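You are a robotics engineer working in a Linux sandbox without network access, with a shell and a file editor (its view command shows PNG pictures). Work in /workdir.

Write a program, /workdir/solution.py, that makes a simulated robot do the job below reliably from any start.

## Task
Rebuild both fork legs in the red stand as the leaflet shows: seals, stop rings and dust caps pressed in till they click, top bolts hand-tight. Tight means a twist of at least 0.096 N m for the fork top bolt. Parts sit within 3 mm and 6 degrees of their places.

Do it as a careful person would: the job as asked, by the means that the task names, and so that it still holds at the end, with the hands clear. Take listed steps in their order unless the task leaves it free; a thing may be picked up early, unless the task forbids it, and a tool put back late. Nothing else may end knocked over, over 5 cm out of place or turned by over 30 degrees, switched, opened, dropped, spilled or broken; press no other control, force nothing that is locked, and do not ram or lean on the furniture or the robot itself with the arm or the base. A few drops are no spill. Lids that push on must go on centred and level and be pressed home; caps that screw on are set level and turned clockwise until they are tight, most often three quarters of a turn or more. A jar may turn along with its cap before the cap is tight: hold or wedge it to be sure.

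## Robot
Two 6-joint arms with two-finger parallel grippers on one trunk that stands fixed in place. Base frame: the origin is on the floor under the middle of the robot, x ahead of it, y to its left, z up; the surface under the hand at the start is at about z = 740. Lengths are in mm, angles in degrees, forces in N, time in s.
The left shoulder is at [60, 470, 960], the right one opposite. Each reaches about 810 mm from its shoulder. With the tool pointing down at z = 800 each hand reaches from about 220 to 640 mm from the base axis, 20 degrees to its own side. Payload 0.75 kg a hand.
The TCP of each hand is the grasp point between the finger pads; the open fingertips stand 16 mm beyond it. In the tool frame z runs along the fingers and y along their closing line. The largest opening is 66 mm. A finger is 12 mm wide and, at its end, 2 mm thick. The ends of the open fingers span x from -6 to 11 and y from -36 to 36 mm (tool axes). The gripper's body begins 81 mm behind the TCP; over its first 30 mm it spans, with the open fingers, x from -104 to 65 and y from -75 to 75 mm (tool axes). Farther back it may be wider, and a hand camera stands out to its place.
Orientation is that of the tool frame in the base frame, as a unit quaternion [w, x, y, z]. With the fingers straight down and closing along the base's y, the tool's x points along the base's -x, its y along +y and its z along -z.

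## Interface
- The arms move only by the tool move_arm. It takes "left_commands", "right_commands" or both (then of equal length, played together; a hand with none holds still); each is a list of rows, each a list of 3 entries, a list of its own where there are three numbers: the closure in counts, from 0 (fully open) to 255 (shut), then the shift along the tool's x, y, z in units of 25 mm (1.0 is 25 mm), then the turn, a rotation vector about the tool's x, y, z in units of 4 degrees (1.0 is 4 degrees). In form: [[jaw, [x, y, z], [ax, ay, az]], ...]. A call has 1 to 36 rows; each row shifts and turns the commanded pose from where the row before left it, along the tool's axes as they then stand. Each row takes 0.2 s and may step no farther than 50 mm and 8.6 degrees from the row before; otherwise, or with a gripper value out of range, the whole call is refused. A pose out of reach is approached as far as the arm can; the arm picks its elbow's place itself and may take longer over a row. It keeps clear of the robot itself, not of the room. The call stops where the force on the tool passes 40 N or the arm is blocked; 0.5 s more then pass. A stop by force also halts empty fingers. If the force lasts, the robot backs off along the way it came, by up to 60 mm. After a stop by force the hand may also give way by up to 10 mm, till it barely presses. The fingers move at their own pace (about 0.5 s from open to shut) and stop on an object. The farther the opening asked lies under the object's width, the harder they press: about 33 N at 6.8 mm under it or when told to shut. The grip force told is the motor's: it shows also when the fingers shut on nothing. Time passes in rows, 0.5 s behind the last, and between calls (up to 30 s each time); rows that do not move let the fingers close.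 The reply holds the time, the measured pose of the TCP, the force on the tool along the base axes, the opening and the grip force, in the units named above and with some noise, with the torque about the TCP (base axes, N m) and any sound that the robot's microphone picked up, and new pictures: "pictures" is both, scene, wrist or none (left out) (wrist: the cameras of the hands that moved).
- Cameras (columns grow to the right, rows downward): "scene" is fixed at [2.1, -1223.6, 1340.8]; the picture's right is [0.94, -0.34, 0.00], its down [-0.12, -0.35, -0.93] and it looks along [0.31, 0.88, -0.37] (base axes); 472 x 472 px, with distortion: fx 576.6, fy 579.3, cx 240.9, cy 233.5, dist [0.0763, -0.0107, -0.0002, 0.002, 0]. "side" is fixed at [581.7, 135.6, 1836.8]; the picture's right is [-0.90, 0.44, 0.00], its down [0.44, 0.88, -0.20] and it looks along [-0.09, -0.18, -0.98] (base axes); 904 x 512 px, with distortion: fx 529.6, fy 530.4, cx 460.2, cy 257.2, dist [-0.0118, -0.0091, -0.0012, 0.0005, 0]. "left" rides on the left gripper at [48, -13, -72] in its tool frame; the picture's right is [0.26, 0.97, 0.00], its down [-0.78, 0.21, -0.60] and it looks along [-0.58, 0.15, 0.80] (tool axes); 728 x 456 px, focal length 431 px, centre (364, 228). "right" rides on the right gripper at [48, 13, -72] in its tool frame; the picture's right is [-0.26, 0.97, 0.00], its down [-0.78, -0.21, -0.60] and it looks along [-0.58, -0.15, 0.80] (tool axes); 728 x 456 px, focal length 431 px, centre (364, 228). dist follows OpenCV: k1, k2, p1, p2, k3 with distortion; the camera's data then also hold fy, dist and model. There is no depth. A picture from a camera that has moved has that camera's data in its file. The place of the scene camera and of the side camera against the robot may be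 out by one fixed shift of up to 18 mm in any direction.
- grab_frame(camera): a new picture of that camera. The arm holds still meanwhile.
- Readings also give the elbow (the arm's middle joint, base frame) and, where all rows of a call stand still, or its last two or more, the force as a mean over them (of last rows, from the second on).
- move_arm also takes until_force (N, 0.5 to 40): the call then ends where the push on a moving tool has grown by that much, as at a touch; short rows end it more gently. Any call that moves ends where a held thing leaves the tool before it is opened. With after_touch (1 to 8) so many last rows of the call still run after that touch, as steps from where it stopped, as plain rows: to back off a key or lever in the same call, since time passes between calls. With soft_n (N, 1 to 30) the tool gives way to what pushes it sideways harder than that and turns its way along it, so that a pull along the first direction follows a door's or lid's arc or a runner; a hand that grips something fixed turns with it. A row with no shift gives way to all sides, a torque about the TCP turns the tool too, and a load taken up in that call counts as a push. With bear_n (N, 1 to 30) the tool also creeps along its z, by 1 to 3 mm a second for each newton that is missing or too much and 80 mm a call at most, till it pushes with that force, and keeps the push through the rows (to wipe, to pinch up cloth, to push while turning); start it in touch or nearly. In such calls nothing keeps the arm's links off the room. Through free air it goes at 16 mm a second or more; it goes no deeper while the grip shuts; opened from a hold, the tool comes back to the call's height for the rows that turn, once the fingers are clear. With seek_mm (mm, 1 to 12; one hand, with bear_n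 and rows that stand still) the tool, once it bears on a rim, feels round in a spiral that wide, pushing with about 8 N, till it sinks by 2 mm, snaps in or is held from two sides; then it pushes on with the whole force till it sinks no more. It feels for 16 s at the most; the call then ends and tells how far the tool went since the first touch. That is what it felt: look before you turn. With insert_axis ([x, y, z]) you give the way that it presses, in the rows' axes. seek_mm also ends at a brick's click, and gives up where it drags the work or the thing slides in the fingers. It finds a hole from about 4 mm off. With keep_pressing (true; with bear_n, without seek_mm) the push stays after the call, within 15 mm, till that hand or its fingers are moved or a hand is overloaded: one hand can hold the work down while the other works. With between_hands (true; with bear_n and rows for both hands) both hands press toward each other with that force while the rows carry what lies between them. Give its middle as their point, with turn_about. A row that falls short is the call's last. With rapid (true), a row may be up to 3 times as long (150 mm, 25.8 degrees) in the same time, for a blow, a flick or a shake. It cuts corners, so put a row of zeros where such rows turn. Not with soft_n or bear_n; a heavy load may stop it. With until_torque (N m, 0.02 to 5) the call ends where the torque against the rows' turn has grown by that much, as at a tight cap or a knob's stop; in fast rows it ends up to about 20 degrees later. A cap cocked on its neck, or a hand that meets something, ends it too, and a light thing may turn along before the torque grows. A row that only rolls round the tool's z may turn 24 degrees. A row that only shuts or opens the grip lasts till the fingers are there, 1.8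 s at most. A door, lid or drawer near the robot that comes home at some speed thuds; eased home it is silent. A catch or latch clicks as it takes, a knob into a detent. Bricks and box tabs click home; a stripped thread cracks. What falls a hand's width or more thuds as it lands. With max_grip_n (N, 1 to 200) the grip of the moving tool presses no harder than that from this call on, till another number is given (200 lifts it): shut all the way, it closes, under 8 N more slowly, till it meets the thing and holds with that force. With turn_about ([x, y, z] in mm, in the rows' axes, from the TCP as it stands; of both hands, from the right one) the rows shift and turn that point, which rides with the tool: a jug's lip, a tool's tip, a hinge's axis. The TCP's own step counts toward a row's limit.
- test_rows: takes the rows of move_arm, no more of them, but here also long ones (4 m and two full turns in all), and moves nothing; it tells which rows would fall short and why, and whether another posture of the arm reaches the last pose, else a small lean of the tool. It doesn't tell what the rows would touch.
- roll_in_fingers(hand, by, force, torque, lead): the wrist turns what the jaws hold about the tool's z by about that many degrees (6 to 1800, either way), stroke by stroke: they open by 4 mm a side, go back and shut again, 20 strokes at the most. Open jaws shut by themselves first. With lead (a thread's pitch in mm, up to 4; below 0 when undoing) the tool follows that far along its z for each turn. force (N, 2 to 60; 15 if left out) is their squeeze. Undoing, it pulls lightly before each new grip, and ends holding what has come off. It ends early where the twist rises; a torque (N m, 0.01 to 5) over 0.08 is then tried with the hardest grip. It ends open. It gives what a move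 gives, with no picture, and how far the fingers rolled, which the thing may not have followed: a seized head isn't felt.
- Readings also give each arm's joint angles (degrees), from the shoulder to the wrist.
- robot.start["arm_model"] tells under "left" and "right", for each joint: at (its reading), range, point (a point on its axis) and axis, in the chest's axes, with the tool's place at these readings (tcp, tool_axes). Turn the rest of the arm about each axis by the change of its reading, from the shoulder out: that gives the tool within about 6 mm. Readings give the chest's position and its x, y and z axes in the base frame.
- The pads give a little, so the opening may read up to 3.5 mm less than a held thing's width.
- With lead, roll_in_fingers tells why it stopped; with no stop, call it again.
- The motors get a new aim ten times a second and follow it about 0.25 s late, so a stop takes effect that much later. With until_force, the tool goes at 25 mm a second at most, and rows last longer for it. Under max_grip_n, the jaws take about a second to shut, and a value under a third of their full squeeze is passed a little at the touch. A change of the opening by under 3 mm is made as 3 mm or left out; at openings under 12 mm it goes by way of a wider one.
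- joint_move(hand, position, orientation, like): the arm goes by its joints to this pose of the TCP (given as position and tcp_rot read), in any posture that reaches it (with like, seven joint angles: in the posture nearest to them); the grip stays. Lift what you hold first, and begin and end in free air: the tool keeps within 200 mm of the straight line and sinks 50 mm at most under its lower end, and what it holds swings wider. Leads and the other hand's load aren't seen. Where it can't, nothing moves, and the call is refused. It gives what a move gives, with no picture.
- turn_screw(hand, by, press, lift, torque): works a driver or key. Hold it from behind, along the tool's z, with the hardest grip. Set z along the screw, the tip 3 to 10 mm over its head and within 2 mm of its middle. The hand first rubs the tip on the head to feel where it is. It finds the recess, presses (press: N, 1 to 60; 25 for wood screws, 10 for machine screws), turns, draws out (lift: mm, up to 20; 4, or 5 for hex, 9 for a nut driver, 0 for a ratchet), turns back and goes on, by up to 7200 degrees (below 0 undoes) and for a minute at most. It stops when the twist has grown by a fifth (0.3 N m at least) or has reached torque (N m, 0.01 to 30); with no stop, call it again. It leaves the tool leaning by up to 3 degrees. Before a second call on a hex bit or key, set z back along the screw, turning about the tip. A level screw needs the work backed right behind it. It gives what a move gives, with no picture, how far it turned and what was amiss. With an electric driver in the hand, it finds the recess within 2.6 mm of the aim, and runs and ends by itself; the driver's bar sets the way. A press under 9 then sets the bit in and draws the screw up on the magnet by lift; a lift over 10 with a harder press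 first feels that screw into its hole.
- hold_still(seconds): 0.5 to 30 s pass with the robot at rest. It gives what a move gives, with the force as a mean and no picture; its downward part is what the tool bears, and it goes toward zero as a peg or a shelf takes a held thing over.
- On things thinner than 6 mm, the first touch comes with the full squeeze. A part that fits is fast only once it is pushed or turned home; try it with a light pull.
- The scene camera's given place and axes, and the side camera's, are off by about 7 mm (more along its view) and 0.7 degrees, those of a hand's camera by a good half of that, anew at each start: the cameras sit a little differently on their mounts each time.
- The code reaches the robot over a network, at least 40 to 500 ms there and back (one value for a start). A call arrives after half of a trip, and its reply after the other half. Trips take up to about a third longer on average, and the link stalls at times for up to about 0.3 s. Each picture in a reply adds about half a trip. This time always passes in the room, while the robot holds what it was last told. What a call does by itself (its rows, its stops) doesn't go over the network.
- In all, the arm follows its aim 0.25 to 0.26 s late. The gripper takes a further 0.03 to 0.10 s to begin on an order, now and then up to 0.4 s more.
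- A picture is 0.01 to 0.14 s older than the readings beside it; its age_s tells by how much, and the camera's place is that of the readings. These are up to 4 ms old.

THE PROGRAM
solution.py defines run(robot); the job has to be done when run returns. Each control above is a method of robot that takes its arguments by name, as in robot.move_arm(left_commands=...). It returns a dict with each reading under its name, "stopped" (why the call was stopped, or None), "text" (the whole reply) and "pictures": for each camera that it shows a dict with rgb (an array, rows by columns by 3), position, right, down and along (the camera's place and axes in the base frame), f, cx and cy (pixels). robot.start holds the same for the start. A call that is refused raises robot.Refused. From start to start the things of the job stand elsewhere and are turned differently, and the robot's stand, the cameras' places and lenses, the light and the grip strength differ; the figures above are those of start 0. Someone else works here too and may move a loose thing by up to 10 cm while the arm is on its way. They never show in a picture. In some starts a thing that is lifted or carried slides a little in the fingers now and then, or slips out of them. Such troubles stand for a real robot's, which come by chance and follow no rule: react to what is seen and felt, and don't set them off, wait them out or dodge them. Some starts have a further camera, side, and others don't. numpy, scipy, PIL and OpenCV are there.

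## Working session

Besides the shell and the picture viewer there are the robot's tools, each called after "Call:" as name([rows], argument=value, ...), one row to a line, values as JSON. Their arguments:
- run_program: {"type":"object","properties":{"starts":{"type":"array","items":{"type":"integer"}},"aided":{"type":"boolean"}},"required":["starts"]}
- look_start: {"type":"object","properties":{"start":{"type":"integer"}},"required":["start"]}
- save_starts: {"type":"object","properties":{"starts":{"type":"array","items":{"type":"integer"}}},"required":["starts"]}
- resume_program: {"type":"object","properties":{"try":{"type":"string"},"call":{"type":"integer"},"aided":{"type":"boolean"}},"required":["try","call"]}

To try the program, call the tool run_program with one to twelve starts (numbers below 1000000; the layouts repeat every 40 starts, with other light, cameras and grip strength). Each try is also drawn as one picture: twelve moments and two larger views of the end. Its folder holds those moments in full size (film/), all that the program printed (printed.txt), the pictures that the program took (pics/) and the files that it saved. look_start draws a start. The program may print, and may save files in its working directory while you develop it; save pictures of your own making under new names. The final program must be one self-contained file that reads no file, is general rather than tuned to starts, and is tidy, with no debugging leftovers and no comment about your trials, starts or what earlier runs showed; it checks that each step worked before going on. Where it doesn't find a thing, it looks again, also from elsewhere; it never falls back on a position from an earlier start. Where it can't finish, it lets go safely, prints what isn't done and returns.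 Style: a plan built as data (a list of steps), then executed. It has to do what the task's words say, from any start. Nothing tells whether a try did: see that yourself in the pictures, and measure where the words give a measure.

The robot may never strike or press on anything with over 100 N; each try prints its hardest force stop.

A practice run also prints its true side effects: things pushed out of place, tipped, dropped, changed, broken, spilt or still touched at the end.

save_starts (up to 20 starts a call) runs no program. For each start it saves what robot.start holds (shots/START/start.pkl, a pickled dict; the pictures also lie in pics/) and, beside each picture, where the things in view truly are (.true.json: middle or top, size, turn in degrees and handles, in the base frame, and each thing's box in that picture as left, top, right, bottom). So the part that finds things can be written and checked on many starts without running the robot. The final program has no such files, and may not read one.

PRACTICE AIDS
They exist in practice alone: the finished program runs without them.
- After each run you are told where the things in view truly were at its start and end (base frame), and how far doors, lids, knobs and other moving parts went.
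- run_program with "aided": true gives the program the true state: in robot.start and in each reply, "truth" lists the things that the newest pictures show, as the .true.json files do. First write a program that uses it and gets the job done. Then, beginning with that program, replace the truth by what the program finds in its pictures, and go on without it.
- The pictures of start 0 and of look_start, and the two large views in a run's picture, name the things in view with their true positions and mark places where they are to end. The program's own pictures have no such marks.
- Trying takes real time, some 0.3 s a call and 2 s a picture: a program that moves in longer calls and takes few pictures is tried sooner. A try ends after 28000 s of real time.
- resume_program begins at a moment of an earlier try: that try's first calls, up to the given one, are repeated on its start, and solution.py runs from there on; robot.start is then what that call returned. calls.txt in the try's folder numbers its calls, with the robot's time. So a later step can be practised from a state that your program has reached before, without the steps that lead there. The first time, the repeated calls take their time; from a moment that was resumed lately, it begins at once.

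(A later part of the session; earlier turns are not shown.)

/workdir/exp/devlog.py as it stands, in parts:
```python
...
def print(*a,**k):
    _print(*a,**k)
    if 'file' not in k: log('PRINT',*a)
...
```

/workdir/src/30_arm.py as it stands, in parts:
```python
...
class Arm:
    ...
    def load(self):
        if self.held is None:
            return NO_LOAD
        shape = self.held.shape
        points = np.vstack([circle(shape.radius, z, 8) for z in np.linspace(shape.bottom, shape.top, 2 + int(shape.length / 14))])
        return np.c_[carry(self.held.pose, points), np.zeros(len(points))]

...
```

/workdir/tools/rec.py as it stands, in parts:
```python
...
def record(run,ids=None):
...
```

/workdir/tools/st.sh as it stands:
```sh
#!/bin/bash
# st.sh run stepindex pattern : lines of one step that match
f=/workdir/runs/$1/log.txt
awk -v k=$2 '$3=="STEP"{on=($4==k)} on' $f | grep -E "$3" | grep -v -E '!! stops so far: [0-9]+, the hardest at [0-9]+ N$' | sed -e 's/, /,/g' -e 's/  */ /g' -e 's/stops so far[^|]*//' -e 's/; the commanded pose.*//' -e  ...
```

Call:
run_program(starts=[236,203,228,222,210,234,219,220,229,205,214,226], aided=true)

```text
start 236: the program ran to its end; ended at 3381 s after 1122 calls; force stops 0; side effects: none; picture: runs/061_start236/film.png
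truly, at the start (base frame, mm): backing washer middle [327.0, 135.0, 764.0], turned -90.0 degrees; chrome fork tube middle [564.0, 225.0, 768.0], turned 0.0 degrees; damper rod middle [394.0, 180.0, 761.0], turned 0.0 degrees; short fork spring middle [504.0, 200.0, 764.0], turned 0.0 degrees; spring spacer middle [430.0, 345.0, 762.0], turned 54.0 degrees; backing washer middle [327.0, -135.0, 764.0], turned -90.0 degrees; chrome fork tube middle [564.0, -225.0, 768.0], turned -180.0 degrees; damper rod middle [394.0, -180.0, 761.0], turned 180.0 degrees; short fork spring middle [504.0, -200.0, 764.0], turned 180.0 degrees; spring spacer middle [306.0, -218.0, 762.0], turned 3.0 degrees; fork oil seal middle [299.0, 91.0, 754.0], turned -149.0 degrees; wire stop ring middle [327.0, 270.0, 764.0], turned -90.0 degrees; fork dust cap middle [327.0, 335.0, 757.0], turned -90.0 degrees; fork top bolt middle [500.0, 349.0, 761.0], turned -41.0 degrees; fork oil seal middle [464.0, -430.0, 745.0], turned -107.0 degrees; wire stop ring middle [327.0, -270.0, 764.0], turned -90.0 degrees
truly, at the end (base frame, mm): backing washer middle [465.0, 61.0, 940.0], turned 126.0 degrees; chrome fork tube middle [465.0, 60.0, 936.0], turned 79.0 degrees; damper rod middle [465.0, 61.0, 856.0], turned 122.0 degrees; short fork spring middle [464.0, 60.0, 966.0], turned 125.0 degrees; spring spacer middle [465.0, 61.0, 1039.0], turned 122.0 degrees; backing washer middle [465.0, -59.0, 940.0], turned 174.0 degrees; chrome fork tube middle [464.0, -60.0, 936.0], turned -38.0 degrees; damper rod middle [464.0, -60.0, 856.0], turned 38.0 degrees; short fork spring middle [465.0, -59.0, 966.0], turned 13.0 degrees; spring spacer middle [464.0, -60.0, 1039.0], turned 1.0 degrees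; fork oil seal middle [464.0, 61.0, 947.0], turned -122.0 degrees; wire stop ring middle [465.0, 61.0, 953.0], turned 122.0 degrees; fork dust cap middle [464.0, 61.0, 963.0], turned 155.0 degrees; fork top bolt middle [464.0, 61.0, 1068.0], turned -121.0 degrees; fork oil seal middle [464.0, -59.0, 947.0], turned -96.0 degrees; wire stop ring middle [464.0, -59.0, 953.0], turned -89.0 degrees
right leg, dust cap over the tube and pressed home: the cap is not where it was

start 203: the program ran to its end; ended at 3563 s after 1218 calls; force stops 0; side effects: none; picture: runs/061_start203/film.png
truly, at the start (base frame, mm): backing washer middle [327.0, 135.0, 764.0], turned -90.0 degrees; chrome fork tube middle [564.0, 225.0, 768.0], turned 0.0 degrees; damper rod middle [394.0, 180.0, 761.0], turned 0.0 degrees; short fork spring middle [504.0, 200.0, 764.0], turned 0.0 degrees; spring spacer middle [466.0, 234.0, 762.0], turned 117.0 degrees; backing washer middle [327.0, -135.0, 764.0], turned -90.0 degrees; chrome fork tube middle [564.0, -225.0, 768.0], turned -180.0 degrees; damper rod middle [394.0, -180.0, 761.0], turned 180.0 degrees; short fork spring middle [504.0, -200.0, 764.0], turned 180.0 degrees; spring spacer middle [438.0, -262.0, 762.0], turned 146.0 degrees; fork oil seal middle [323.0, -90.0, 754.0], turned -45.0 degrees; wire stop ring middle [327.0, 270.0, 764.0], turned -90.0 degrees; fork dust cap middle [338.0, 65.0, 757.0], turned 22.0 degrees; fork top bolt middle [633.0, -24.0, 753.0], turned 93.0 degrees; fork oil seal middle [337.0, -177.0, 754.0], turned -84.0 degrees; wire stop ring middle [327.0, -270.0, 764.0], turned -90.0 degrees
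truly, at the end (base frame, mm): backing washer middle [463.0, 61.0, 940.0], turned 120.0 degrees; chrome fork tube middle [462.0, 62.0, 936.0], turned 96.0 degrees; damper rod middle [462.0, 62.0, 856.0], turned 113.0 degrees; short fork spring middle [462.0, 60.0, 966.0], turned 94.0 degrees; spring spacer middle [462.0, 61.0, 1039.0], turned 42.0 degrees; backing washer middle [458.0, -59.0, 940.0], turned 177.0 degrees; chrome fork tube middle [458.0, -59.0, 936.0], turned -64.0 degrees; damper rod middle [457.0, -59.0, 856.0], turned 9.0 degrees; short fork spring middle [457.0, -58.0, 966.0], turned 20.0 degrees; fork oil seal middle [462.0, 61.0, 947.0], turned -87.0 degrees; wire stop ring middle [462.0, 62.0, 953.0], turned 118.0 degrees; fork dust cap middle [462.0, 61.0, 964.0], turned 28.0 degrees; fork top bolt middle [633.0, -24.0, 753.0], turned 93.0 degrees; fork oil seal middle [457.0, -59.0, 947.0], turned -79.0 degrees; wire stop ring middle [457.0, -58.0, 953.0], turned -94.0 degrees; fork dust cap middle [457.0, -58.0, 963.0], turned -130.0 degrees
left leg, top bolt hand-tight: the left hand finds no way to take the bolt
left leg, top bolt hand-tight: the left hand finds no way to take the bolt
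left leg, top bolt hand-tight: the left hand finds no way to take the bolt
left leg, top bolt hand-tight: the left hand finds no way to take the bolt
left leg, top bolt hand-tight: the left hand finds no way to take the bolt
left leg, top bolt hand-tight: the left hand finds no way to take the bolt
left leg, top bolt hand-tight: the left hand finds no way to take the bolt
left leg, top bolt hand-tight: the left hand finds no way to take the bolt
left leg, top bolt hand-tight: the left hand finds no way to take the bolt
not done: left leg, top bolt hand-tight

start 228: the program ran to its end; ended at 3418 s after 1342 calls; force stops 0; side effects: none; picture: runs/061_start228/film.png
truly, at the start (base frame, mm): backing washer middle [427.0, 85.0, 764.0], turned -90.0 degrees; chrome fork tube middle [664.0, 175.0, 768.0], turned 0.0 degrees; damper rod middle [494.0, 130.0, 761.0], turned 0.0 degrees; short fork spring middle [604.0, 150.0, 764.0], turned 0.0 degrees; spring spacer middle [535.0, 110.0, 762.0], turned -21.0 degrees; backing washer middle [427.0, -185.0, 764.0], turned -90.0 degrees; chrome fork tube middle [664.0, -275.0, 768.0], turned -180.0 degrees; damper rod middle [494.0, -230.0, 761.0], turned 180.0 degrees; short fork spring middle [604.0, -250.0, 764.0], turned 180.0 degrees; spring spacer middle [722.0, -289.0, 750.0], turned 87.0 degrees; fork oil seal middle [462.0, 28.0, 754.0], turned 86.0 degrees; wire stop ring middle [427.0, 220.0, 764.0], turned -90.0 degrees; fork dust cap middle [393.0, 281.0, 757.0], turned 93.0 degrees; fork top bolt middle [491.0, 241.0, 761.0], turned -143.0 degrees; fork oil seal middle [396.0, -402.0, 754.0], turned 117.0 degrees; wire stop ring middle [427.0, -320.0, 764.0], turned -90.0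 degrees
truly, at the end (base frame, mm): backing washer middle [564.0, 10.0, 940.0], turned -138.0 degrees; chrome fork tube middle [564.0, 10.0, 936.0], turned 141.0 degrees; damper rod middle [563.0, 10.0, 856.0], turned 161.0 degrees; short fork spring middle [563.0, 11.0, 966.0], turned -175.0 degrees; spring spacer middle [563.0, 10.0, 1039.0], turned -46.0 degrees; backing washer middle [563.0, -110.0, 940.0], turned -45.0 degrees; chrome fork tube middle [564.0, -110.0, 936.0], turned -30.0 degrees; damper rod middle [564.0, -110.0, 856.0], turned 33.0 degrees; short fork spring middle [565.0, -110.0, 966.0], turned 30.0 degrees; spring spacer middle [564.0, -110.0, 1039.0], turned -120.0 degrees; fork oil seal middle [564.0, 10.0, 947.0], turned 68.0 degrees; wire stop ring middle [564.0, 10.0, 953.0], turned -142.0 degrees; fork dust cap middle [564.0, 10.0, 965.0], turned 7.0 degrees; fork top bolt middle [564.0, 10.0, 1068.0], turned 144.0 degrees; fork oil seal middle [563.0, -110.0, 947.0], turned 35.0 degrees; wire stop ring middle [563.0, -110.0, 953.0], turned -98.0 degrees

start 222: the program ran to its end; ended at 4401 s after 1628 calls; force stops 9, the hardest at 40 N; side effects: fork tube is still touched; picture: runs/061_start222/film.png
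truly, at the start (base frame, mm): backing washer middle [477.0, 85.0, 764.0], turned -90.0 degrees; chrome fork tube middle [714.0, 175.0, 768.0], turned 0.0 degrees; damper rod middle [544.0, 130.0, 761.0], turned 0.0 degrees; short fork spring middle [654.0, 150.0, 764.0], turned 0.0 degrees; spring spacer middle [576.0, 248.0, 762.0], turned -78.0 degrees; backing washer middle [477.0, -185.0, 764.0], turned -90.0 degrees; chrome fork tube middle [714.0, -275.0, 768.0], turned -180.0 degrees; damper rod middle [544.0, -230.0, 761.0], turned 180.0 degrees; short fork spring middle [654.0, -250.0, 764.0], turned -180.0 degrees; spring spacer middle [425.0, -425.0, 753.0], turned -172.0 degrees; fork oil seal middle [479.0, -125.0, 754.0], turned -131.0 degrees; wire stop ring middle [477.0, 220.0, 764.0], turned -90.0 degrees; fork dust cap middle [487.0, 22.0, 757.0], turned 118.0 degrees; fork top bolt middle [627.0, 243.0, 761.0], turned 14.0 degrees; fork oil seal middle [599.0, -255.0, 754.0], turned 145.0 degrees; wire stop ring middle [477.0, -320.0, 764.0], turned -90.0 degrees
truly, at the end (base frame, mm): backing washer middle [615.0, 10.0, 940.0], turned -138.0 degrees; chrome fork tube middle [615.0, 10.0, 936.0], turned 161.0 degrees; damper rod middle [615.0, 10.0, 856.0], turned 165.0 degrees; short fork spring middle [615.0, 9.0, 966.0], turned 177.0 degrees; spring spacer middle [615.0, 9.0, 1039.0], turned -167.0 degrees; backing washer middle [614.0, -110.0, 940.0], turned -44.0 degrees; chrome fork tube middle [615.0, -110.0, 936.0], turned -24.0 degrees; damper rod middle [614.0, -110.0, 856.0], turned 38.0 degrees; short fork spring middle [615.0, -110.0, 966.0], turned 28.0 degrees; spring spacer middle [615.0, -110.0, 1039.0], turned -122.0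 degrees; fork oil seal middle [615.0, 10.0, 947.0], turned -143.0 degrees; wire stop ring middle [615.0, 10.0, 953.0], turned -145.0 degrees; fork dust cap middle [615.0, 10.0, 964.0], turned 77.0 degrees; fork top bolt middle [615.0, 9.0, 1072.0], turned -57.0 degrees; fork oil seal middle [614.0, -110.0, 947.0], turned 174.0 degrees; wire stop ring middle [614.0, -110.0, 953.0], turned -127.0 degrees
right leg, damper into the tube, head up: the damper sits in the hand so that it cannot be put in
left leg, tube in, gold end down: the left arm does not get on
left leg, spacer onto the spring: the spacer is not where it was
left leg, spacer onto the spring: the spacer is not where it was

start 210: the program ran to its end; ended at 3899 s after 1475 calls; force stops 24, the hardest at 40 N; side effects: none; picture: runs/061_start210/film.png
truly, at the start (base frame, mm): backing washer middle [477.0, 85.0, 764.0], turned -90.0 degrees; chrome fork tube middle [714.0, 175.0, 768.0], turned 0.0 degrees; damper rod middle [544.0, 130.0, 761.0], turned 0.0 degrees; short fork spring middle [654.0, 150.0, 764.0], turned 0.0 degrees; spring spacer middle [626.0, 285.0, 762.0], turned 176.0 degrees; backing washer middle [477.0, -185.0, 764.0], turned -90.0 degrees; chrome fork tube middle [714.0, -275.0, 768.0], turned -180.0 degrees; damper rod middle [544.0, -230.0, 761.0], turned 180.0 degrees; short fork spring middle [654.0, -250.0, 764.0], turned 180.0 degrees; spring spacer middle [407.0, -269.0, 750.0], turned 92.0 degrees; fork oil seal middle [431.0, 140.0, 751.0], turned 75.0 degrees; wire stop ring middle [477.0, 220.0, 764.0], turned -90.0 degrees; fork dust cap middle [456.0, 305.0, 757.0], turned 61.0 degrees; fork top bolt middle [562.0, 299.0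, 761.0], turned 95.0 degrees; fork oil seal middle [593.0, -215.0, 754.0], turned 36.0 degrees; wire stop ring middle [477.0, -320.0, 764.0], turned -90.0 degrees
truly, at the end (base frame, mm): backing washer middle [615.0, 10.0, 940.0], turned -145.0 degrees; chrome fork tube middle [615.0, 10.0, 936.0], turned 169.0 degrees; damper rod middle [615.0, 10.0, 856.0], turned 152.0 degrees; short fork spring middle [615.0, 11.0, 966.0], turned -159.0 degrees; spring spacer middle [615.0, 10.0, 1039.0], turned -157.0 degrees; backing washer middle [615.0, -110.0, 940.0], turned -44.0 degrees; chrome fork tube middle [615.0, -110.0, 936.0], turned -36.0 degrees; damper rod middle [615.0, -110.0, 856.0], turned 36.0 degrees; short fork spring middle [616.0, -111.0, 966.0], turned -7.0 degrees; spring spacer middle [615.0, -110.0, 1039.0], turned -34.0 degrees; fork oil seal middle [615.0, 10.0, 947.0], turned -165.0 degrees; wire stop ring middle [615.0, 10.0, 953.0], turned -149.0 degrees; fork dust cap middle [615.0, 10.0, 965.0], turned -33.0 degrees; fork top bolt middle [615.0, 10.0, 1068.0], turned 8.0 degrees; fork oil seal middle [615.0, -110.0, 947.0], turned 86.0 degrees; wire stop ring middle [615.0, -110.0, 953.0], turned -104.0 degrees
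left leg, dust cap over the tube and pressed home: the left arm does not get on
left leg, top bolt hand-tight: the bolt is not where it was
left leg, top bolt hand-tight: the left arm does not get on

start 234: the program ran to its end; ended at 3907 s after 1361 calls; force stops 0; side effects: none; picture: runs/061_start234/film.png
truly, at the start (base frame, mm): backing washer middle [377.0, 185.0, 764.0], turned -90.0 degrees; chrome fork tube middle [614.0, 275.0, 768.0], turned 0.0 degrees; damper rod middle [443.0, 230.0, 761.0], turned 0.0 degrees; short fork spring middle [554.0, 250.0, 764.0], turned 0.0 degrees; spring spacer middle [363.0, 418.0, 762.0], turned -100.0 degrees; backing washer middle [377.0, -85.0, 764.0], turned -90.0 degrees; chrome fork tube middle [614.0, -175.0, 768.0], turned -180.0 degrees; damper rod middle [444.0, -130.0, 761.0], turned 180.0 degrees; short fork spring middle [554.0, -150.0, 764.0], turned -180.0 degrees; spring spacer middle [484.0, -159.0, 762.0], turned 27.0 degrees; fork oil seal middle [499.0, 268.0, 754.0], turned 135.0 degrees; wire stop ring middle [377.0, 320.0, 764.0], turned -90.0 degrees; fork dust cap middle [429.0, 403.0, 757.0], turned 54.0 degrees; fork top bolt middle [681.0, 344.0, 753.0], turned -86.0 degrees; fork oil seal middle [366.0, -183.0, 754.0], turned -45.0 degrees; wire stop ring middle [377.0, -220.0, 764.0], turned -90.0 degrees
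truly, at the end (base frame, mm): backing washer middle [514.0, 111.0, 940.0], turned 166.0 degrees; chrome fork tube middle [514.0, 110.0, 936.0], turned 102.0 degrees; damper rod middle [514.0, 111.0, 856.0], turned 104.0 degrees; short fork spring middle [514.0, 110.0, 966.0], turned 130.0 degrees; spring spacer middle [514.0, 110.0, 1039.0], turned 144.0 degrees; backing washer middle [514.0, -9.0, 940.0], turned -146.0 degrees; chrome fork tube middle [514.0, -10.0, 936.0], turned -30.0 degrees; damper rod middle [514.0, -10.0, 856.0], turned 24.0 degrees; short fork spring middle [514.0, -10.0, 966.0], turned 23.0 degrees; spring spacer middle [514.0, -9.0, 1039.0], turned 86.0 degrees; fork oil seal middle [514.0, 110.0, 947.0], turned 43.0 degrees; fork dust cap middle [514.0, 110.0, 964.0], turned -75.0 degrees; fork top bolt middle [514.0, 110.0, 1068.0], turned -164.0 degrees; fork oil seal middle [514.0, -10.0, 947.0], turned 80.0 degrees; wire stop ring middle [514.0, -10.0, 953.0], turned -83.0 degrees; fork dust cap middle [514.0, -10.0, 964.0], turned -124.0 degrees
left leg, dust cap over the tube and pressed home: the cap is no longer in the left hand
left leg, damper into the tube, head up: the damper sits in the hand so that it cannot be put in
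left leg, top bolt hand-tight: the bolt is not where it was

start 219: the program ran to its end; ended at 4257 s after 1466 calls; force stops 2, the hardest at 40 N; side effects: none; picture: runs/061_start219/film.png
truly, at the start (base frame, mm): backing washer middle [327.0, 185.0, 764.0], turned -90.0 degrees; chrome fork tube middle [564.0, 275.0, 768.0], turned 0.0 degrees; damper rod middle [394.0, 230.0, 761.0], turned 0.0 degrees; short fork spring middle [504.0, 250.0, 764.0], turned 0.0 degrees; spring spacer middle [619.0, 384.0, 750.0], turned 87.0 degrees; backing washer middle [327.0, -85.0, 764.0], turned -90.0 degrees; chrome fork tube middle [564.0, -175.0, 768.0], turned -180.0 degrees; damper rod middle [394.0, -130.0, 761.0], turned 180.0 degrees; short fork spring middle [504.0, -150.0, 764.0], turned 180.0 degrees; spring spacer middle [344.0, -389.0, 753.0], turned -121.0 degrees; fork oil seal middle [322.0, -23.0, 754.0], turned -178.0 degrees; wire stop ring middle [327.0, 320.0, 764.0], turned -90.0 degrees; fork dust cap middle [500.0, 361.0, 757.0], turned 45.0 degrees; fork top bolt middle [459.0, 254.0, 761.0], turned 44.0 degrees; fork oil seal middle [311.0, -124.0, 754.0], turned -147.0 degrees; wire stop ring middle [327.0, -220.0, 764.0], turned -90.0 degrees
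truly, at the end (base frame, mm): backing washer middle [465.0, 109.0, 940.0], turned 113.0 degrees; chrome fork tube middle [465.0, 109.0, 936.0], turned 17.0 degrees; damper rod middle [464.0, 109.0, 856.0], turned 133.0 degrees; short fork spring middle [464.0, 109.0, 966.0], turned 98.0 degrees; spring spacer middle [464.0, 109.0, 1039.0], turned -77.0 degrees; backing washer middle [465.0, -11.0, 940.0], turned -66.0 degrees; chrome fork tube middle [465.0, -11.0, 936.0], turned -12.0 degrees; short fork spring middle [464.0, -11.0, 966.0], turned 27.0 degrees; spring spacer middle [464.0, -11.0, 1039.0], turned -118.0 degrees; fork oil seal middle [465.0, 109.0, 947.0], turned -178.0 degrees; wire stop ring middle [465.0, 109.0, 953.0], turned 111.0 degrees; fork dust cap middle [465.0, 109.0, 964.0], turned 105.0 degrees; fork top bolt middle [465.0, 109.0, 1068.0], turned 52.0 degrees; fork oil seal middle [465.0, -11.0, 947.0], turned -143.0 degrees; fork dust cap middle [465.0, -11.0, 964.0], turned 131.0 degrees; fork top bolt middle [465.0, -11.0, 1068.0], turned 116.0 degrees
left leg, tube in, gold end down: the tube is no longer in the left hand
left leg, dust cap over the tube and pressed home: the cap has not gone into its place
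left leg, damper into the tube, head up: the damper does not go into its mouth
right leg, washer into the mouth: the washer is no longer in the right hand
right leg, washer into the mouth: the washer is no longer in the right hand
right leg, stop ring pressed till it clicks: the ring is no longer in the right hand
right leg, damper into the tube, head up: the damper is not where it was

start 220: the program ran to its end; ended at 3509 s after 1295 calls; force stops 0; side effects: none; picture: runs/061_start220/film.png
truly, at the start (base frame, mm): backing washer middle [327.0, 35.0, 764.0], turned -90.0 degrees; chrome fork tube middle [564.0, 125.0, 768.0], turned 0.0 degrees; damper rod middle [394.0, 80.0, 761.0], turned 0.0 degrees; short fork spring middle [504.0, 100.0, 764.0], turned 0.0 degrees; spring spacer middle [628.0, 121.0, 750.0], turned 88.0 degrees; backing washer middle [327.0, -235.0, 764.0], turned -90.0 degrees; chrome fork tube middle [564.0, -325.0, 768.0], turned -180.0 degrees; damper rod middle [394.0, -280.0, 761.0], turned 180.0 degrees; short fork spring middle [504.0, -300.0, 764.0], turned 180.0 degrees; spring spacer middle [388.0, -527.0, 753.0], turned -105.0 degrees; fork oil seal middle [334.0, -5.0, 754.0], turned -124.0 degrees; wire stop ring middle [327.0, 170.0, 764.0], turned -90.0 degrees; fork dust cap middle [327.0, 235.0, 757.0], turned -90.0 degrees; fork top bolt middle [448.0, 142.0, 761.0], turned -12.0 degrees; fork oil seal middle [379.0, -446.0, 754.0], turned -113.0 degrees; wire stop ring middle [327.0, -370.0, 764.0], turned -90.0 degrees
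truly, at the end (base frame, mm): backing washer middle [464.0, -40.0, 940.0], turned -10.0 degrees; chrome fork tube middle [464.0, -40.0, 936.0], turned 149.0 degrees; damper rod middle [464.0, -40.0, 856.0], turned 128.0 degrees; short fork spring middle [465.0, -40.0, 966.0], turned 152.0 degrees; spring spacer middle [464.0, -40.0, 1039.0], turned -94.0 degrees; backing washer middle [464.0, -160.0, 940.0], turned -90.0 degrees; chrome fork tube middle [464.0, -160.0, 936.0], turned -39.0 degrees; damper rod middle [464.0, -160.0, 856.0], turned -9.0 degrees; short fork spring middle [464.0, -159.0, 966.0], turned -32.0 degrees; fork oil seal middle [464.0, -40.0, 947.0], turned -89.0 degrees; wire stop ring middle [464.0, -39.0, 953.0], turned 161.0 degrees; fork dust cap middle [464.0, -40.0, 963.0], turned 123.0 degrees; fork top bolt middle [464.0, -40.0, 1068.0], turned 20.0 degrees; fork oil seal middle [464.0, -160.0, 946.0], turned -112.0 degrees; wire stop ring middle [464.0, -160.0, 953.0], turned -91.0 degrees; fork dust cap middle [464.0, -160.0, 963.0], turned 23.0 degrees
right leg, spacer onto the spring: the spacer is no longer in the right hand
right leg, spacer onto the spring: the right hand finds no way to take the spacer
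right leg, spacer onto the spring: the spacer is no longer in the right hand
left leg, dust cap over the tube and pressed home: the cap has not gone into its place

start 229: the program ran to its end; ended at 3557 s after 1333 calls; force stops 1, the hardest at 40 N; side effects: none; picture: runs/061_start229/film.png
truly, at the start (base frame, mm): backing washer middle [427.0, 35.0, 764.0], turned -90.0 degrees; chrome fork tube middle [664.0, 125.0, 768.0], turned 0.0 degrees; damper rod middle [494.0, 80.0, 761.0], turned 0.0 degrees; short fork spring middle [604.0, 100.0, 764.0], turned 0.0 degrees; spring spacer middle [470.0, -25.0, 762.0], turned -87.0 degrees; backing washer middle [427.0, -235.0, 764.0], turned -90.0 degrees; chrome fork tube middle [664.0, -325.0, 768.0], turned -180.0 degrees; damper rod middle [494.0, -280.0, 761.0], turned 180.0 degrees; short fork spring middle [604.0, -300.0, 764.0], turned -180.0 degrees; spring spacer middle [563.0, -359.0, 762.0], turned 64.0 degrees; fork oil seal middle [551.0, 75.0, 754.0], turned -161.0 degrees; wire stop ring middle [427.0, 170.0, 764.0], turned -90.0 degrees; fork dust cap middle [423.0, 248.0, 757.0], turned -54.0 degrees; fork top bolt middle [476.0, 175.0, 761.0], turned 86.0 degrees; fork oil seal middle [381.0, -323.0, 751.0], turned -28.0 degrees; wire stop ring middle [427.0, -370.0, 764.0], turned -90.0 degrees
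truly, at the end (base frame, mm): backing washer middle [565.0, -40.0, 940.0], turned -150.0 degrees; chrome fork tube middle [565.0, -40.0, 936.0], turned 141.0 degrees; damper rod middle [565.0, -40.0, 856.0], turned 145.0 degrees; short fork spring middle [565.0, -39.0, 966.0], turned 157.0 degrees; spring spacer middle [565.0, -39.0, 1039.0], turned -120.0 degrees; backing washer middle [565.0, -159.0, 940.0], turned -171.0 degrees; chrome fork tube middle [565.0, -160.0, 936.0], turned -39.0 degrees; damper rod middle [565.0, -160.0, 856.0], turned 8.0 degrees; short fork spring middle [564.0, -159.0, 966.0], turned 41.0 degrees; spring spacer middle [564.0, -160.0, 1039.0], turned 132.0 degrees; fork oil seal middle [565.0, -40.0, 946.0], turned 155.0 degrees; wire stop ring middle [565.0, -39.0, 953.0], turned -157.0 degrees; fork dust cap middle [565.0, -40.0, 963.0], turned -127.0 degrees; fork top bolt middle [565.0, -40.0, 1068.0], turned 12.0 degrees; fork oil seal middle [565.0, -160.0, 947.0], turned -178.0 degrees; wire stop ring middle [565.0, -160.0, 953.0], turned -90.0 degrees

start 205: the program ran to its end; ended at 3972 s after 1403 calls; force stops 0; side effects: fork damper was dropped, not set down; fork damper was dropped, not set down; fork coil was dropped, not set down; fork coil was dropped, not set down; picture: runs/061_start205/film.png
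truly, at the start (base frame, mm): backing washer middle [377.0, 185.0, 764.0], turned -90.0 degrees; chrome fork tube middle [614.0, 275.0, 768.0], turned 0.0 degrees; damper rod middle [443.0, 230.0, 761.0], turned 0.0 degrees; short fork spring middle [554.0, 250.0, 764.0], turned 0.0 degrees; spring spacer middle [557.0, 358.0, 762.0], turned 111.0 degrees; backing washer middle [377.0, -85.0, 764.0], turned -90.0 degrees; chrome fork tube middle [614.0, -175.0, 768.0], turned -180.0 degrees; damper rod middle [444.0, -130.0, 761.0], turned 180.0 degrees; short fork spring middle [554.0, -150.0, 764.0], turned -180.0 degrees; spring spacer middle [507.0, -295.0, 762.0], turned 124.0 degrees; fork oil seal middle [350.0, 241.0, 754.0], turned -174.0 degrees; wire stop ring middle [377.0, 320.0, 764.0], turned -90.0 degrees; fork dust cap middle [439.0, 399.0, 757.0], turned 158.0 degrees; fork top bolt middle [513.0, 245.0, 761.0], turned 89.0 degrees; fork oil seal middle [377.0, -155.0, 754.0], turned -90.0 degrees; wire stop ring middle [377.0, -220.0, 764.0], turned -90.0 degrees
truly, at the end (base frame, mm): backing washer middle [514.0, 109.0, 940.0], turned 166.0 degrees; chrome fork tube middle [514.0, 109.0, 936.0], turned 69.0 degrees; damper rod middle [514.0, 109.0, 856.0], turned 140.0 degrees; short fork spring middle [513.0, 108.0, 966.0], turned 125.0 degrees; spring spacer middle [514.0, 109.0, 1039.0], turned 135.0 degrees; chrome fork tube middle [514.0, -11.0, 936.0], turned -42.0 degrees; damper rod middle [514.0, -12.0, 856.0], turned 35.0 degrees; short fork spring middle [515.0, -11.0, 966.0], turned 22.0 degrees; spring spacer middle [514.0, -11.0, 1039.0], turned 86.0 degrees; fork oil seal middle [514.0, 109.0, 947.0], turned 53.0 degrees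; wire stop ring middle [514.0, 109.0, 953.0], turned 156.0 degrees; fork dust cap middle [514.0, 109.0, 964.0], turned -128.0 degrees; fork top bolt middle [514.0, 109.0, 1068.0], turned 63.0 degrees; fork oil seal middle [514.0, -11.0, 947.0], turned 5.0 degrees; wire stop ring middle [514.0, -11.0, 953.0], turned 129.0 degrees; fork dust cap middle [514.0, -11.0, 963.0], turned 57.0 degrees
left leg, tube in, gold end down: the tube is no longer in the left hand
left leg, top bolt hand-tight: the bolt is no longer in the left hand
right leg, stop ring pressed till it clicks: the ring is no longer in the right hand

start 214: the program ran to its end; ended at 3524 s after 1270 calls; force stops 1, the hardest at 40 N; side effects: none; picture: runs/061_start214/film.png
truly, at the start (base frame, mm): backing washer middle [327.0, 35.0, 764.0], turned -90.0 degrees; chrome fork tube middle [564.0, 125.0, 768.0], turned 0.0 degrees; damper rod middle [394.0, 80.0, 761.0], turned 0.0 degrees; short fork spring middle [504.0, 100.0, 764.0], turned 0.0 degrees; spring spacer middle [451.0, 140.0, 762.0], turned -94.0 degrees; backing washer middle [327.0, -235.0, 764.0], turned -90.0 degrees; chrome fork tube middle [564.0, -325.0, 768.0], turned -180.0 degrees; damper rod middle [394.0, -280.0, 761.0], turned 180.0 degrees; short fork spring middle [504.0, -300.0, 764.0], turned -180.0 degrees; spring spacer middle [470.0, -431.0, 762.0], turned 77.0 degrees; fork oil seal middle [364.0, 203.0, 754.0], turned 119.0 degrees; wire stop ring middle [327.0, 170.0, 764.0], turned -90.0 degrees; fork dust cap middle [316.0, -33.0, 757.0], turned 81.0 degrees; fork top bolt middle [467.0, 248.0, 761.0], turned 83.0 degrees; fork oil seal middle [299.0, -286.0, 754.0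], turned -70.0 degrees; wire stop ring middle [327.0, -370.0, 764.0], turned -90.0 degrees
truly, at the end (base frame, mm): backing washer middle [465.0, -39.0, 940.0], turned -10.0 degrees; chrome fork tube middle [466.0, -40.0, 936.0], turned 78.0 degrees; damper rod middle [466.0, -40.0, 856.0], turned 145.0 degrees; short fork spring middle [465.0, -40.0, 966.0], turned 147.0 degrees; spring spacer middle [466.0, -40.0, 1039.0], turned -169.0 degrees; backing washer middle [466.0, -160.0, 940.0], turned -86.0 degrees; chrome fork tube middle [466.0, -160.0, 936.0], turned -41.0 degrees; damper rod middle [466.0, -160.0, 856.0], turned -35.0 degrees; short fork spring middle [465.0, -161.0, 966.0], turned -4.0 degrees; spring spacer middle [465.0, -160.0, 1039.0], turned 83.0 degrees; fork oil seal middle [465.0, -40.0, 947.0], turned 38.0 degrees; wire stop ring middle [466.0, -39.0, 953.0], turned 144.0 degrees; fork dust cap middle [465.0, -39.0, 963.0], turned 86.0 degrees; fork top bolt middle [466.0, -40.0, 1068.0], turned 102.0 degrees; fork oil seal middle [466.0, -160.0, 947.0], turned -25.0 degrees; wire stop ring middle [466.0, -160.0, 953.0], turned -89.0 degrees
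left leg, spacer onto the spring: the spacer is not where it was

start 226: the program ran to its end; ended at 3866 s after 1366 calls; force stops 0; side effects: none; picture: runs/061_start226/film.png
truly, at the start (base frame, mm): backing washer middle [377.0, 85.0, 764.0], turned -90.0 degrees; chrome fork tube middle [614.0, 175.0, 768.0], turned 0.0 degrees; damper rod middle [444.0, 130.0, 761.0], turned 0.0 degrees; short fork spring middle [554.0, 150.0, 764.0], turned 0.0 degrees; spring spacer middle [673.0, 282.0, 750.0], turned 91.0 degrees; backing washer middle [377.0, -185.0, 764.0], turned -90.0 degrees; chrome fork tube middle [614.0, -275.0, 768.0], turned -180.0 degrees; damper rod middle [444.0, -230.0, 761.0], turned 180.0 degrees; short fork spring middle [554.0, -250.0, 764.0], turned 180.0 degrees; spring spacer middle [492.0, -517.0, 753.0], turned 91.0 degrees; fork oil seal middle [382.0, 14.0, 754.0], turned 37.0 degrees; wire stop ring middle [377.0, 220.0, 764.0], turned -90.0 degrees; fork dust cap middle [377.0, 285.0, 757.0], turned -90.0 degrees; fork top bolt middle [472.0, 285.0, 761.0], turned -180.0 degrees; fork oil seal middle [499.0, -274.0, 754.0], turned -150.0 degrees; wire stop ring middle [377.0, -320.0, 764.0], turned -90.0 degrees
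truly, at the end (base frame, mm): backing washer middle [515.0, 11.0, 940.0], turned 172.0 degrees; chrome fork tube middle [515.0, 11.0, 936.0], turned 105.0 degrees; damper rod middle [515.0, 11.0, 856.0], turned 158.0 degrees; short fork spring middle [516.0, 11.0, 966.0], turned 125.0 degrees; spring spacer middle [515.0, 11.0, 1039.0], turned -142.0 degrees; backing washer middle [515.0, -109.0, 940.0], turned -178.0 degrees; chrome fork tube middle [515.0, -109.0, 936.0], turned -30.0 degrees; damper rod middle [515.0, -109.0, 856.0], turned 22.0 degrees; short fork spring middle [515.0, -108.0, 966.0], turned 16.0 degrees; spring spacer middle [515.0, -109.0, 1039.0], turned 117.0 degrees; fork oil seal middle [515.0, 11.0, 947.0], turned 83.0 degrees; wire stop ring middle [515.0, 11.0, 953.0], turned 173.0 degrees; fork dust cap middle [515.0, 11.0, 963.0], turned 154.0 degrees; fork top bolt middle [515.0, 11.0, 1068.0], turned 67.0 degrees; fork oil seal middle [515.0, -109.0, 947.0], turned -137.0 degrees; wire stop ring middle [514.0, -109.0, 953.0], turned -92.0 degrees
left leg, oil seal pressed till it clicks: the seal does not click
```

```bash
cd /workdir; for k in 205 226; do echo == $k; grep -n "thud" runs/061_start$k/log.txt | cut -c1-120;  for s in 5 6 14 15; do W=170 tools/st.sh 061_start$k $s 'set_gap|> inspect|glide' | tail -3; done; done; cat > tools/endtruth.py <<'E'
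import pickle,sys,glob,numpy as np
for run in sorted(glob.glob('/workdir/runs/%s*'%sys.argv[1])):
    f=open(run+'/record.pkl','rb'); last=[]
    while True:
        try: r=pickle.load(f); last.append((r['truth'],r['kit']))
        except Exception: break
    seen={}
    for T,kit in last[-60:]:
        for t in T or []:
            c=np.array(t['centre'])-kit; n=t['name'].split()[-1]
            if abs(c[0]-465)<12 and abs(abs(c[1])-60)<8: seen[(n,'LR'[int(c[1]<0)])]=int(c[2])
    print(run[-3:],len(seen),[k for k in [(n,s) for n in 'washer seal ring tube cap rod spring spacer bolt'.split() for s in 'LR'] if k not in seen])
E
timeout 300 python3 tools/endtruth.py 061
```

```text
== 205
793: 448   1360  !! heard: thud
878: 491   1469  !! heard: thud
1483: 829   2453      !! heard: thud | stopped in row 36 (right hand): the held thing left the tool; the commanded pose 
1945:1072   3087  !! heard: thud
2024:1110   3195  !! heard: thud
447  glide left miss [1.3,-1.2,-0.1] gap 19.1/33.1 F [5,-1,-1] held [466.3,58.4,1027.5]^[0.2,0.4]
448  set_gap left 31.60 gap 31.2 force 0
449  > inspect left damper@[466.3,58.4,1027.5]^[0.2,0.4]
490  glide left miss [0.7,-0.7,2.3] gap 17.6/33 F [4,-3,0] held [465.7,59.2,1068.4]^[0.2,0.2]
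491  set_gap left 29 gap 28.5 force 0
492  > inspect left spring@[465.7,59.2,1068.4]^[0.2,0.2]
1071  glide right miss [-0.8,-0.4,1.2] gap 19.1/33.1 F [-5,-7,-5] held [464.1,-60.3,1029]^[0.1,-0.1]
1072  set_gap right 31.60 gap 31.2 force 0
1073  > inspect right damper@[464.1,-60.3,1029]^[0.1,-0.1]
1109  glide right miss [0.4,0.3,1.4] gap 17.6/32.7 F [0,-2,-4] held [465.4,-59.7,1067.4]^[-0.2,0.1]
1110  set_gap right 29 gap 28.5 force 0.1
1111  > inspect right spring@[465.4,-59.7,1067.4]^[-0.2,0.1]
== 226
730: 387   1157  !! heard: thud
809: 426   1267  !! heard: thud
2035:1037   3029  !! heard: thud
2109:1073   3146  !! heard: thud
386  glide right miss [0.5,-1.2,0.1] gap 19.4/33.1 F [0,4,-1] held [465.6,-61.6,1028]^[-0.2,0.5]
387  set_gap right 31.60 gap 31.2 force 0
388  > inspect right damper@[465.6,-61.6,1028]^[-0.2,0.5]
425  glide right miss [0.8,-0.3,-0.5] gap 17.5/33.3 F [3,5,1] held [465.8,-60.3,1065.5]^[0.1,0.1]
426  set_gap right 29 gap 28.5 force 0
427  > inspect right spring@[465.8,-60.3,1065.5]^[0.1,0.1]
1036  glide left miss [0.3,1.4,0.3] gap 19.4/33.2 F [-7,3,-3] held [465.5,61.6,1029.3]^[-0.3,-0.3]
1037  set_gap left 31.60 gap 31.2 force 0.1
1038  > inspect left damper@[465.5,61.6,1029.3]^[-0.3,-0.3]
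1072  glide left miss [0.5,0.4,2.8] gap 17.5/32.7 F [7,-6,0] held [465.6,60.3,1068.9]^[-0.1,0.3]
1073  set_gap left 29 gap 28.5 force 0.1
1074  > inspect left spring@[465.6,60.3,1068.9]^[-0.1,0.3]
203 15 [('cap', 'R'), ('bolt', 'L'), ('bolt', 'R')]
205 16 [('cap', 'R'), ('bolt', 'R')]
210 16 [('cap', 'R'), ('bolt', 'R')]
214 16 [('cap', 'R'), ('bolt', 'R')]
219 16 [('cap', 'R'), ('bolt', 'R')]
220 16 [('cap', 'R'), ('bolt', 'R')]
222 16 [('cap', 'R'), ('bolt', 'R')]
226 16 [('cap', 'R'), ('bolt', 'R')]
228 16 [('cap', 'R'), ('bolt', 'R')]
229 16 [('cap', 'R'), ('bolt', 'R')]
234 16 [('cap', 'R'), ('bolt', 'R')]
236 16 [('cap', 'R'), ('bolt', 'R')]
```

View /workdir/runs/061_start205/film.png

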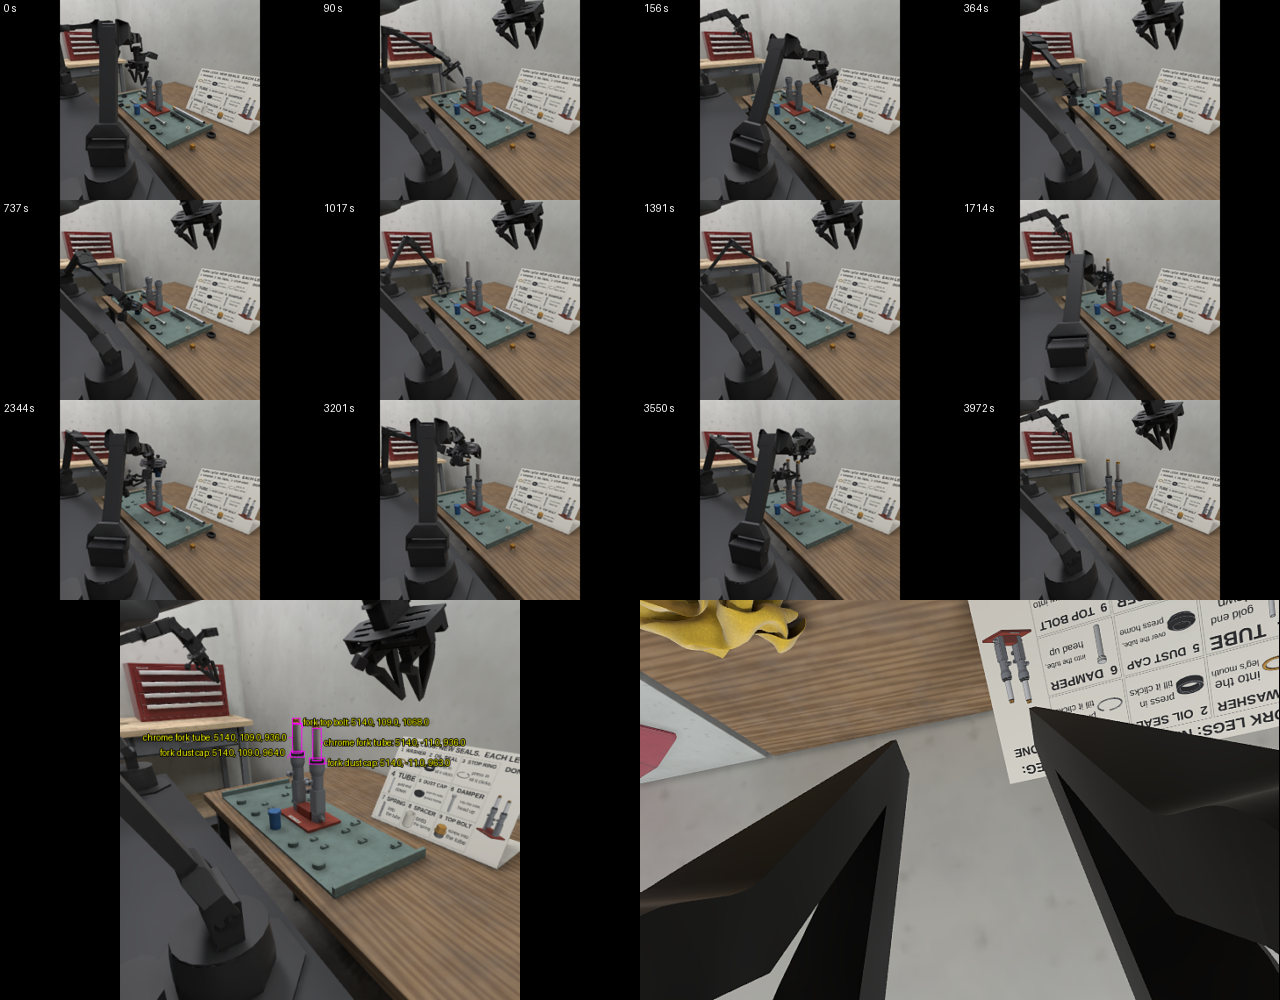

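```bash
cd /workdir && ls && wc -l src/*.py && cp -r src /tmp/src_061 && ls runs | tail -15 && cat tools/build.py
```

```text
exp
pics
runs
shots
solution.py
src
start0
tools
view
   169 src/10_geometry.py
   101 src/15_shapes.py
    97 src/20_world.py
   460 src/30_arm.py
   245 src/40_vision.py
   157 src/50_calibration.py
   142 src/55_looking.py
   200 src/60_parts.py
   145 src/65_grasps.py
   303 src/70_fetching.py
   473 src/75_fitting.py
   142 src/78_screwing.py
    98 src/80_plan.py
  2732 total
060_start156
060_start158
060_start159
061_start203
061_start205
061_start210
061_start214
061_start219
061_start220
061_start222
061_start226
061_start228
061_start229
061_start234
061_start236
import glob,sys,os
def source(upto='99'): return '\n\n'.join(open(f).read() for f in sorted(glob.glob('/workdir/src/*.py')) if f.split('/')[-1][:2]<=upto)
if __name__=='__main__':
    a=sys.argv[1:]
    if a and a[0]=='dev':   # dev [last] [run first]
        text=source()+'\nLAST=%s; RESUME=%r; FIRST=%s; SKIP=%r; CAP=%s\n'%(a[1] if len(a)>1 else 99,a[2] if len(a)>2 else None,a[3] if len(a)>3 else 0,os.environ.get('SKIP','').split(),os.environ.get('CAP',4500))+open('/workdir/exp/devlog.py').read()
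    elif a: text=source('79')+'\n\n'+'\n\n'.join(open(f).read() for f in a)
    else: text=source()
    compile(text,'solution','exec'); open('/workdir/solution.py','w').write(text)
```

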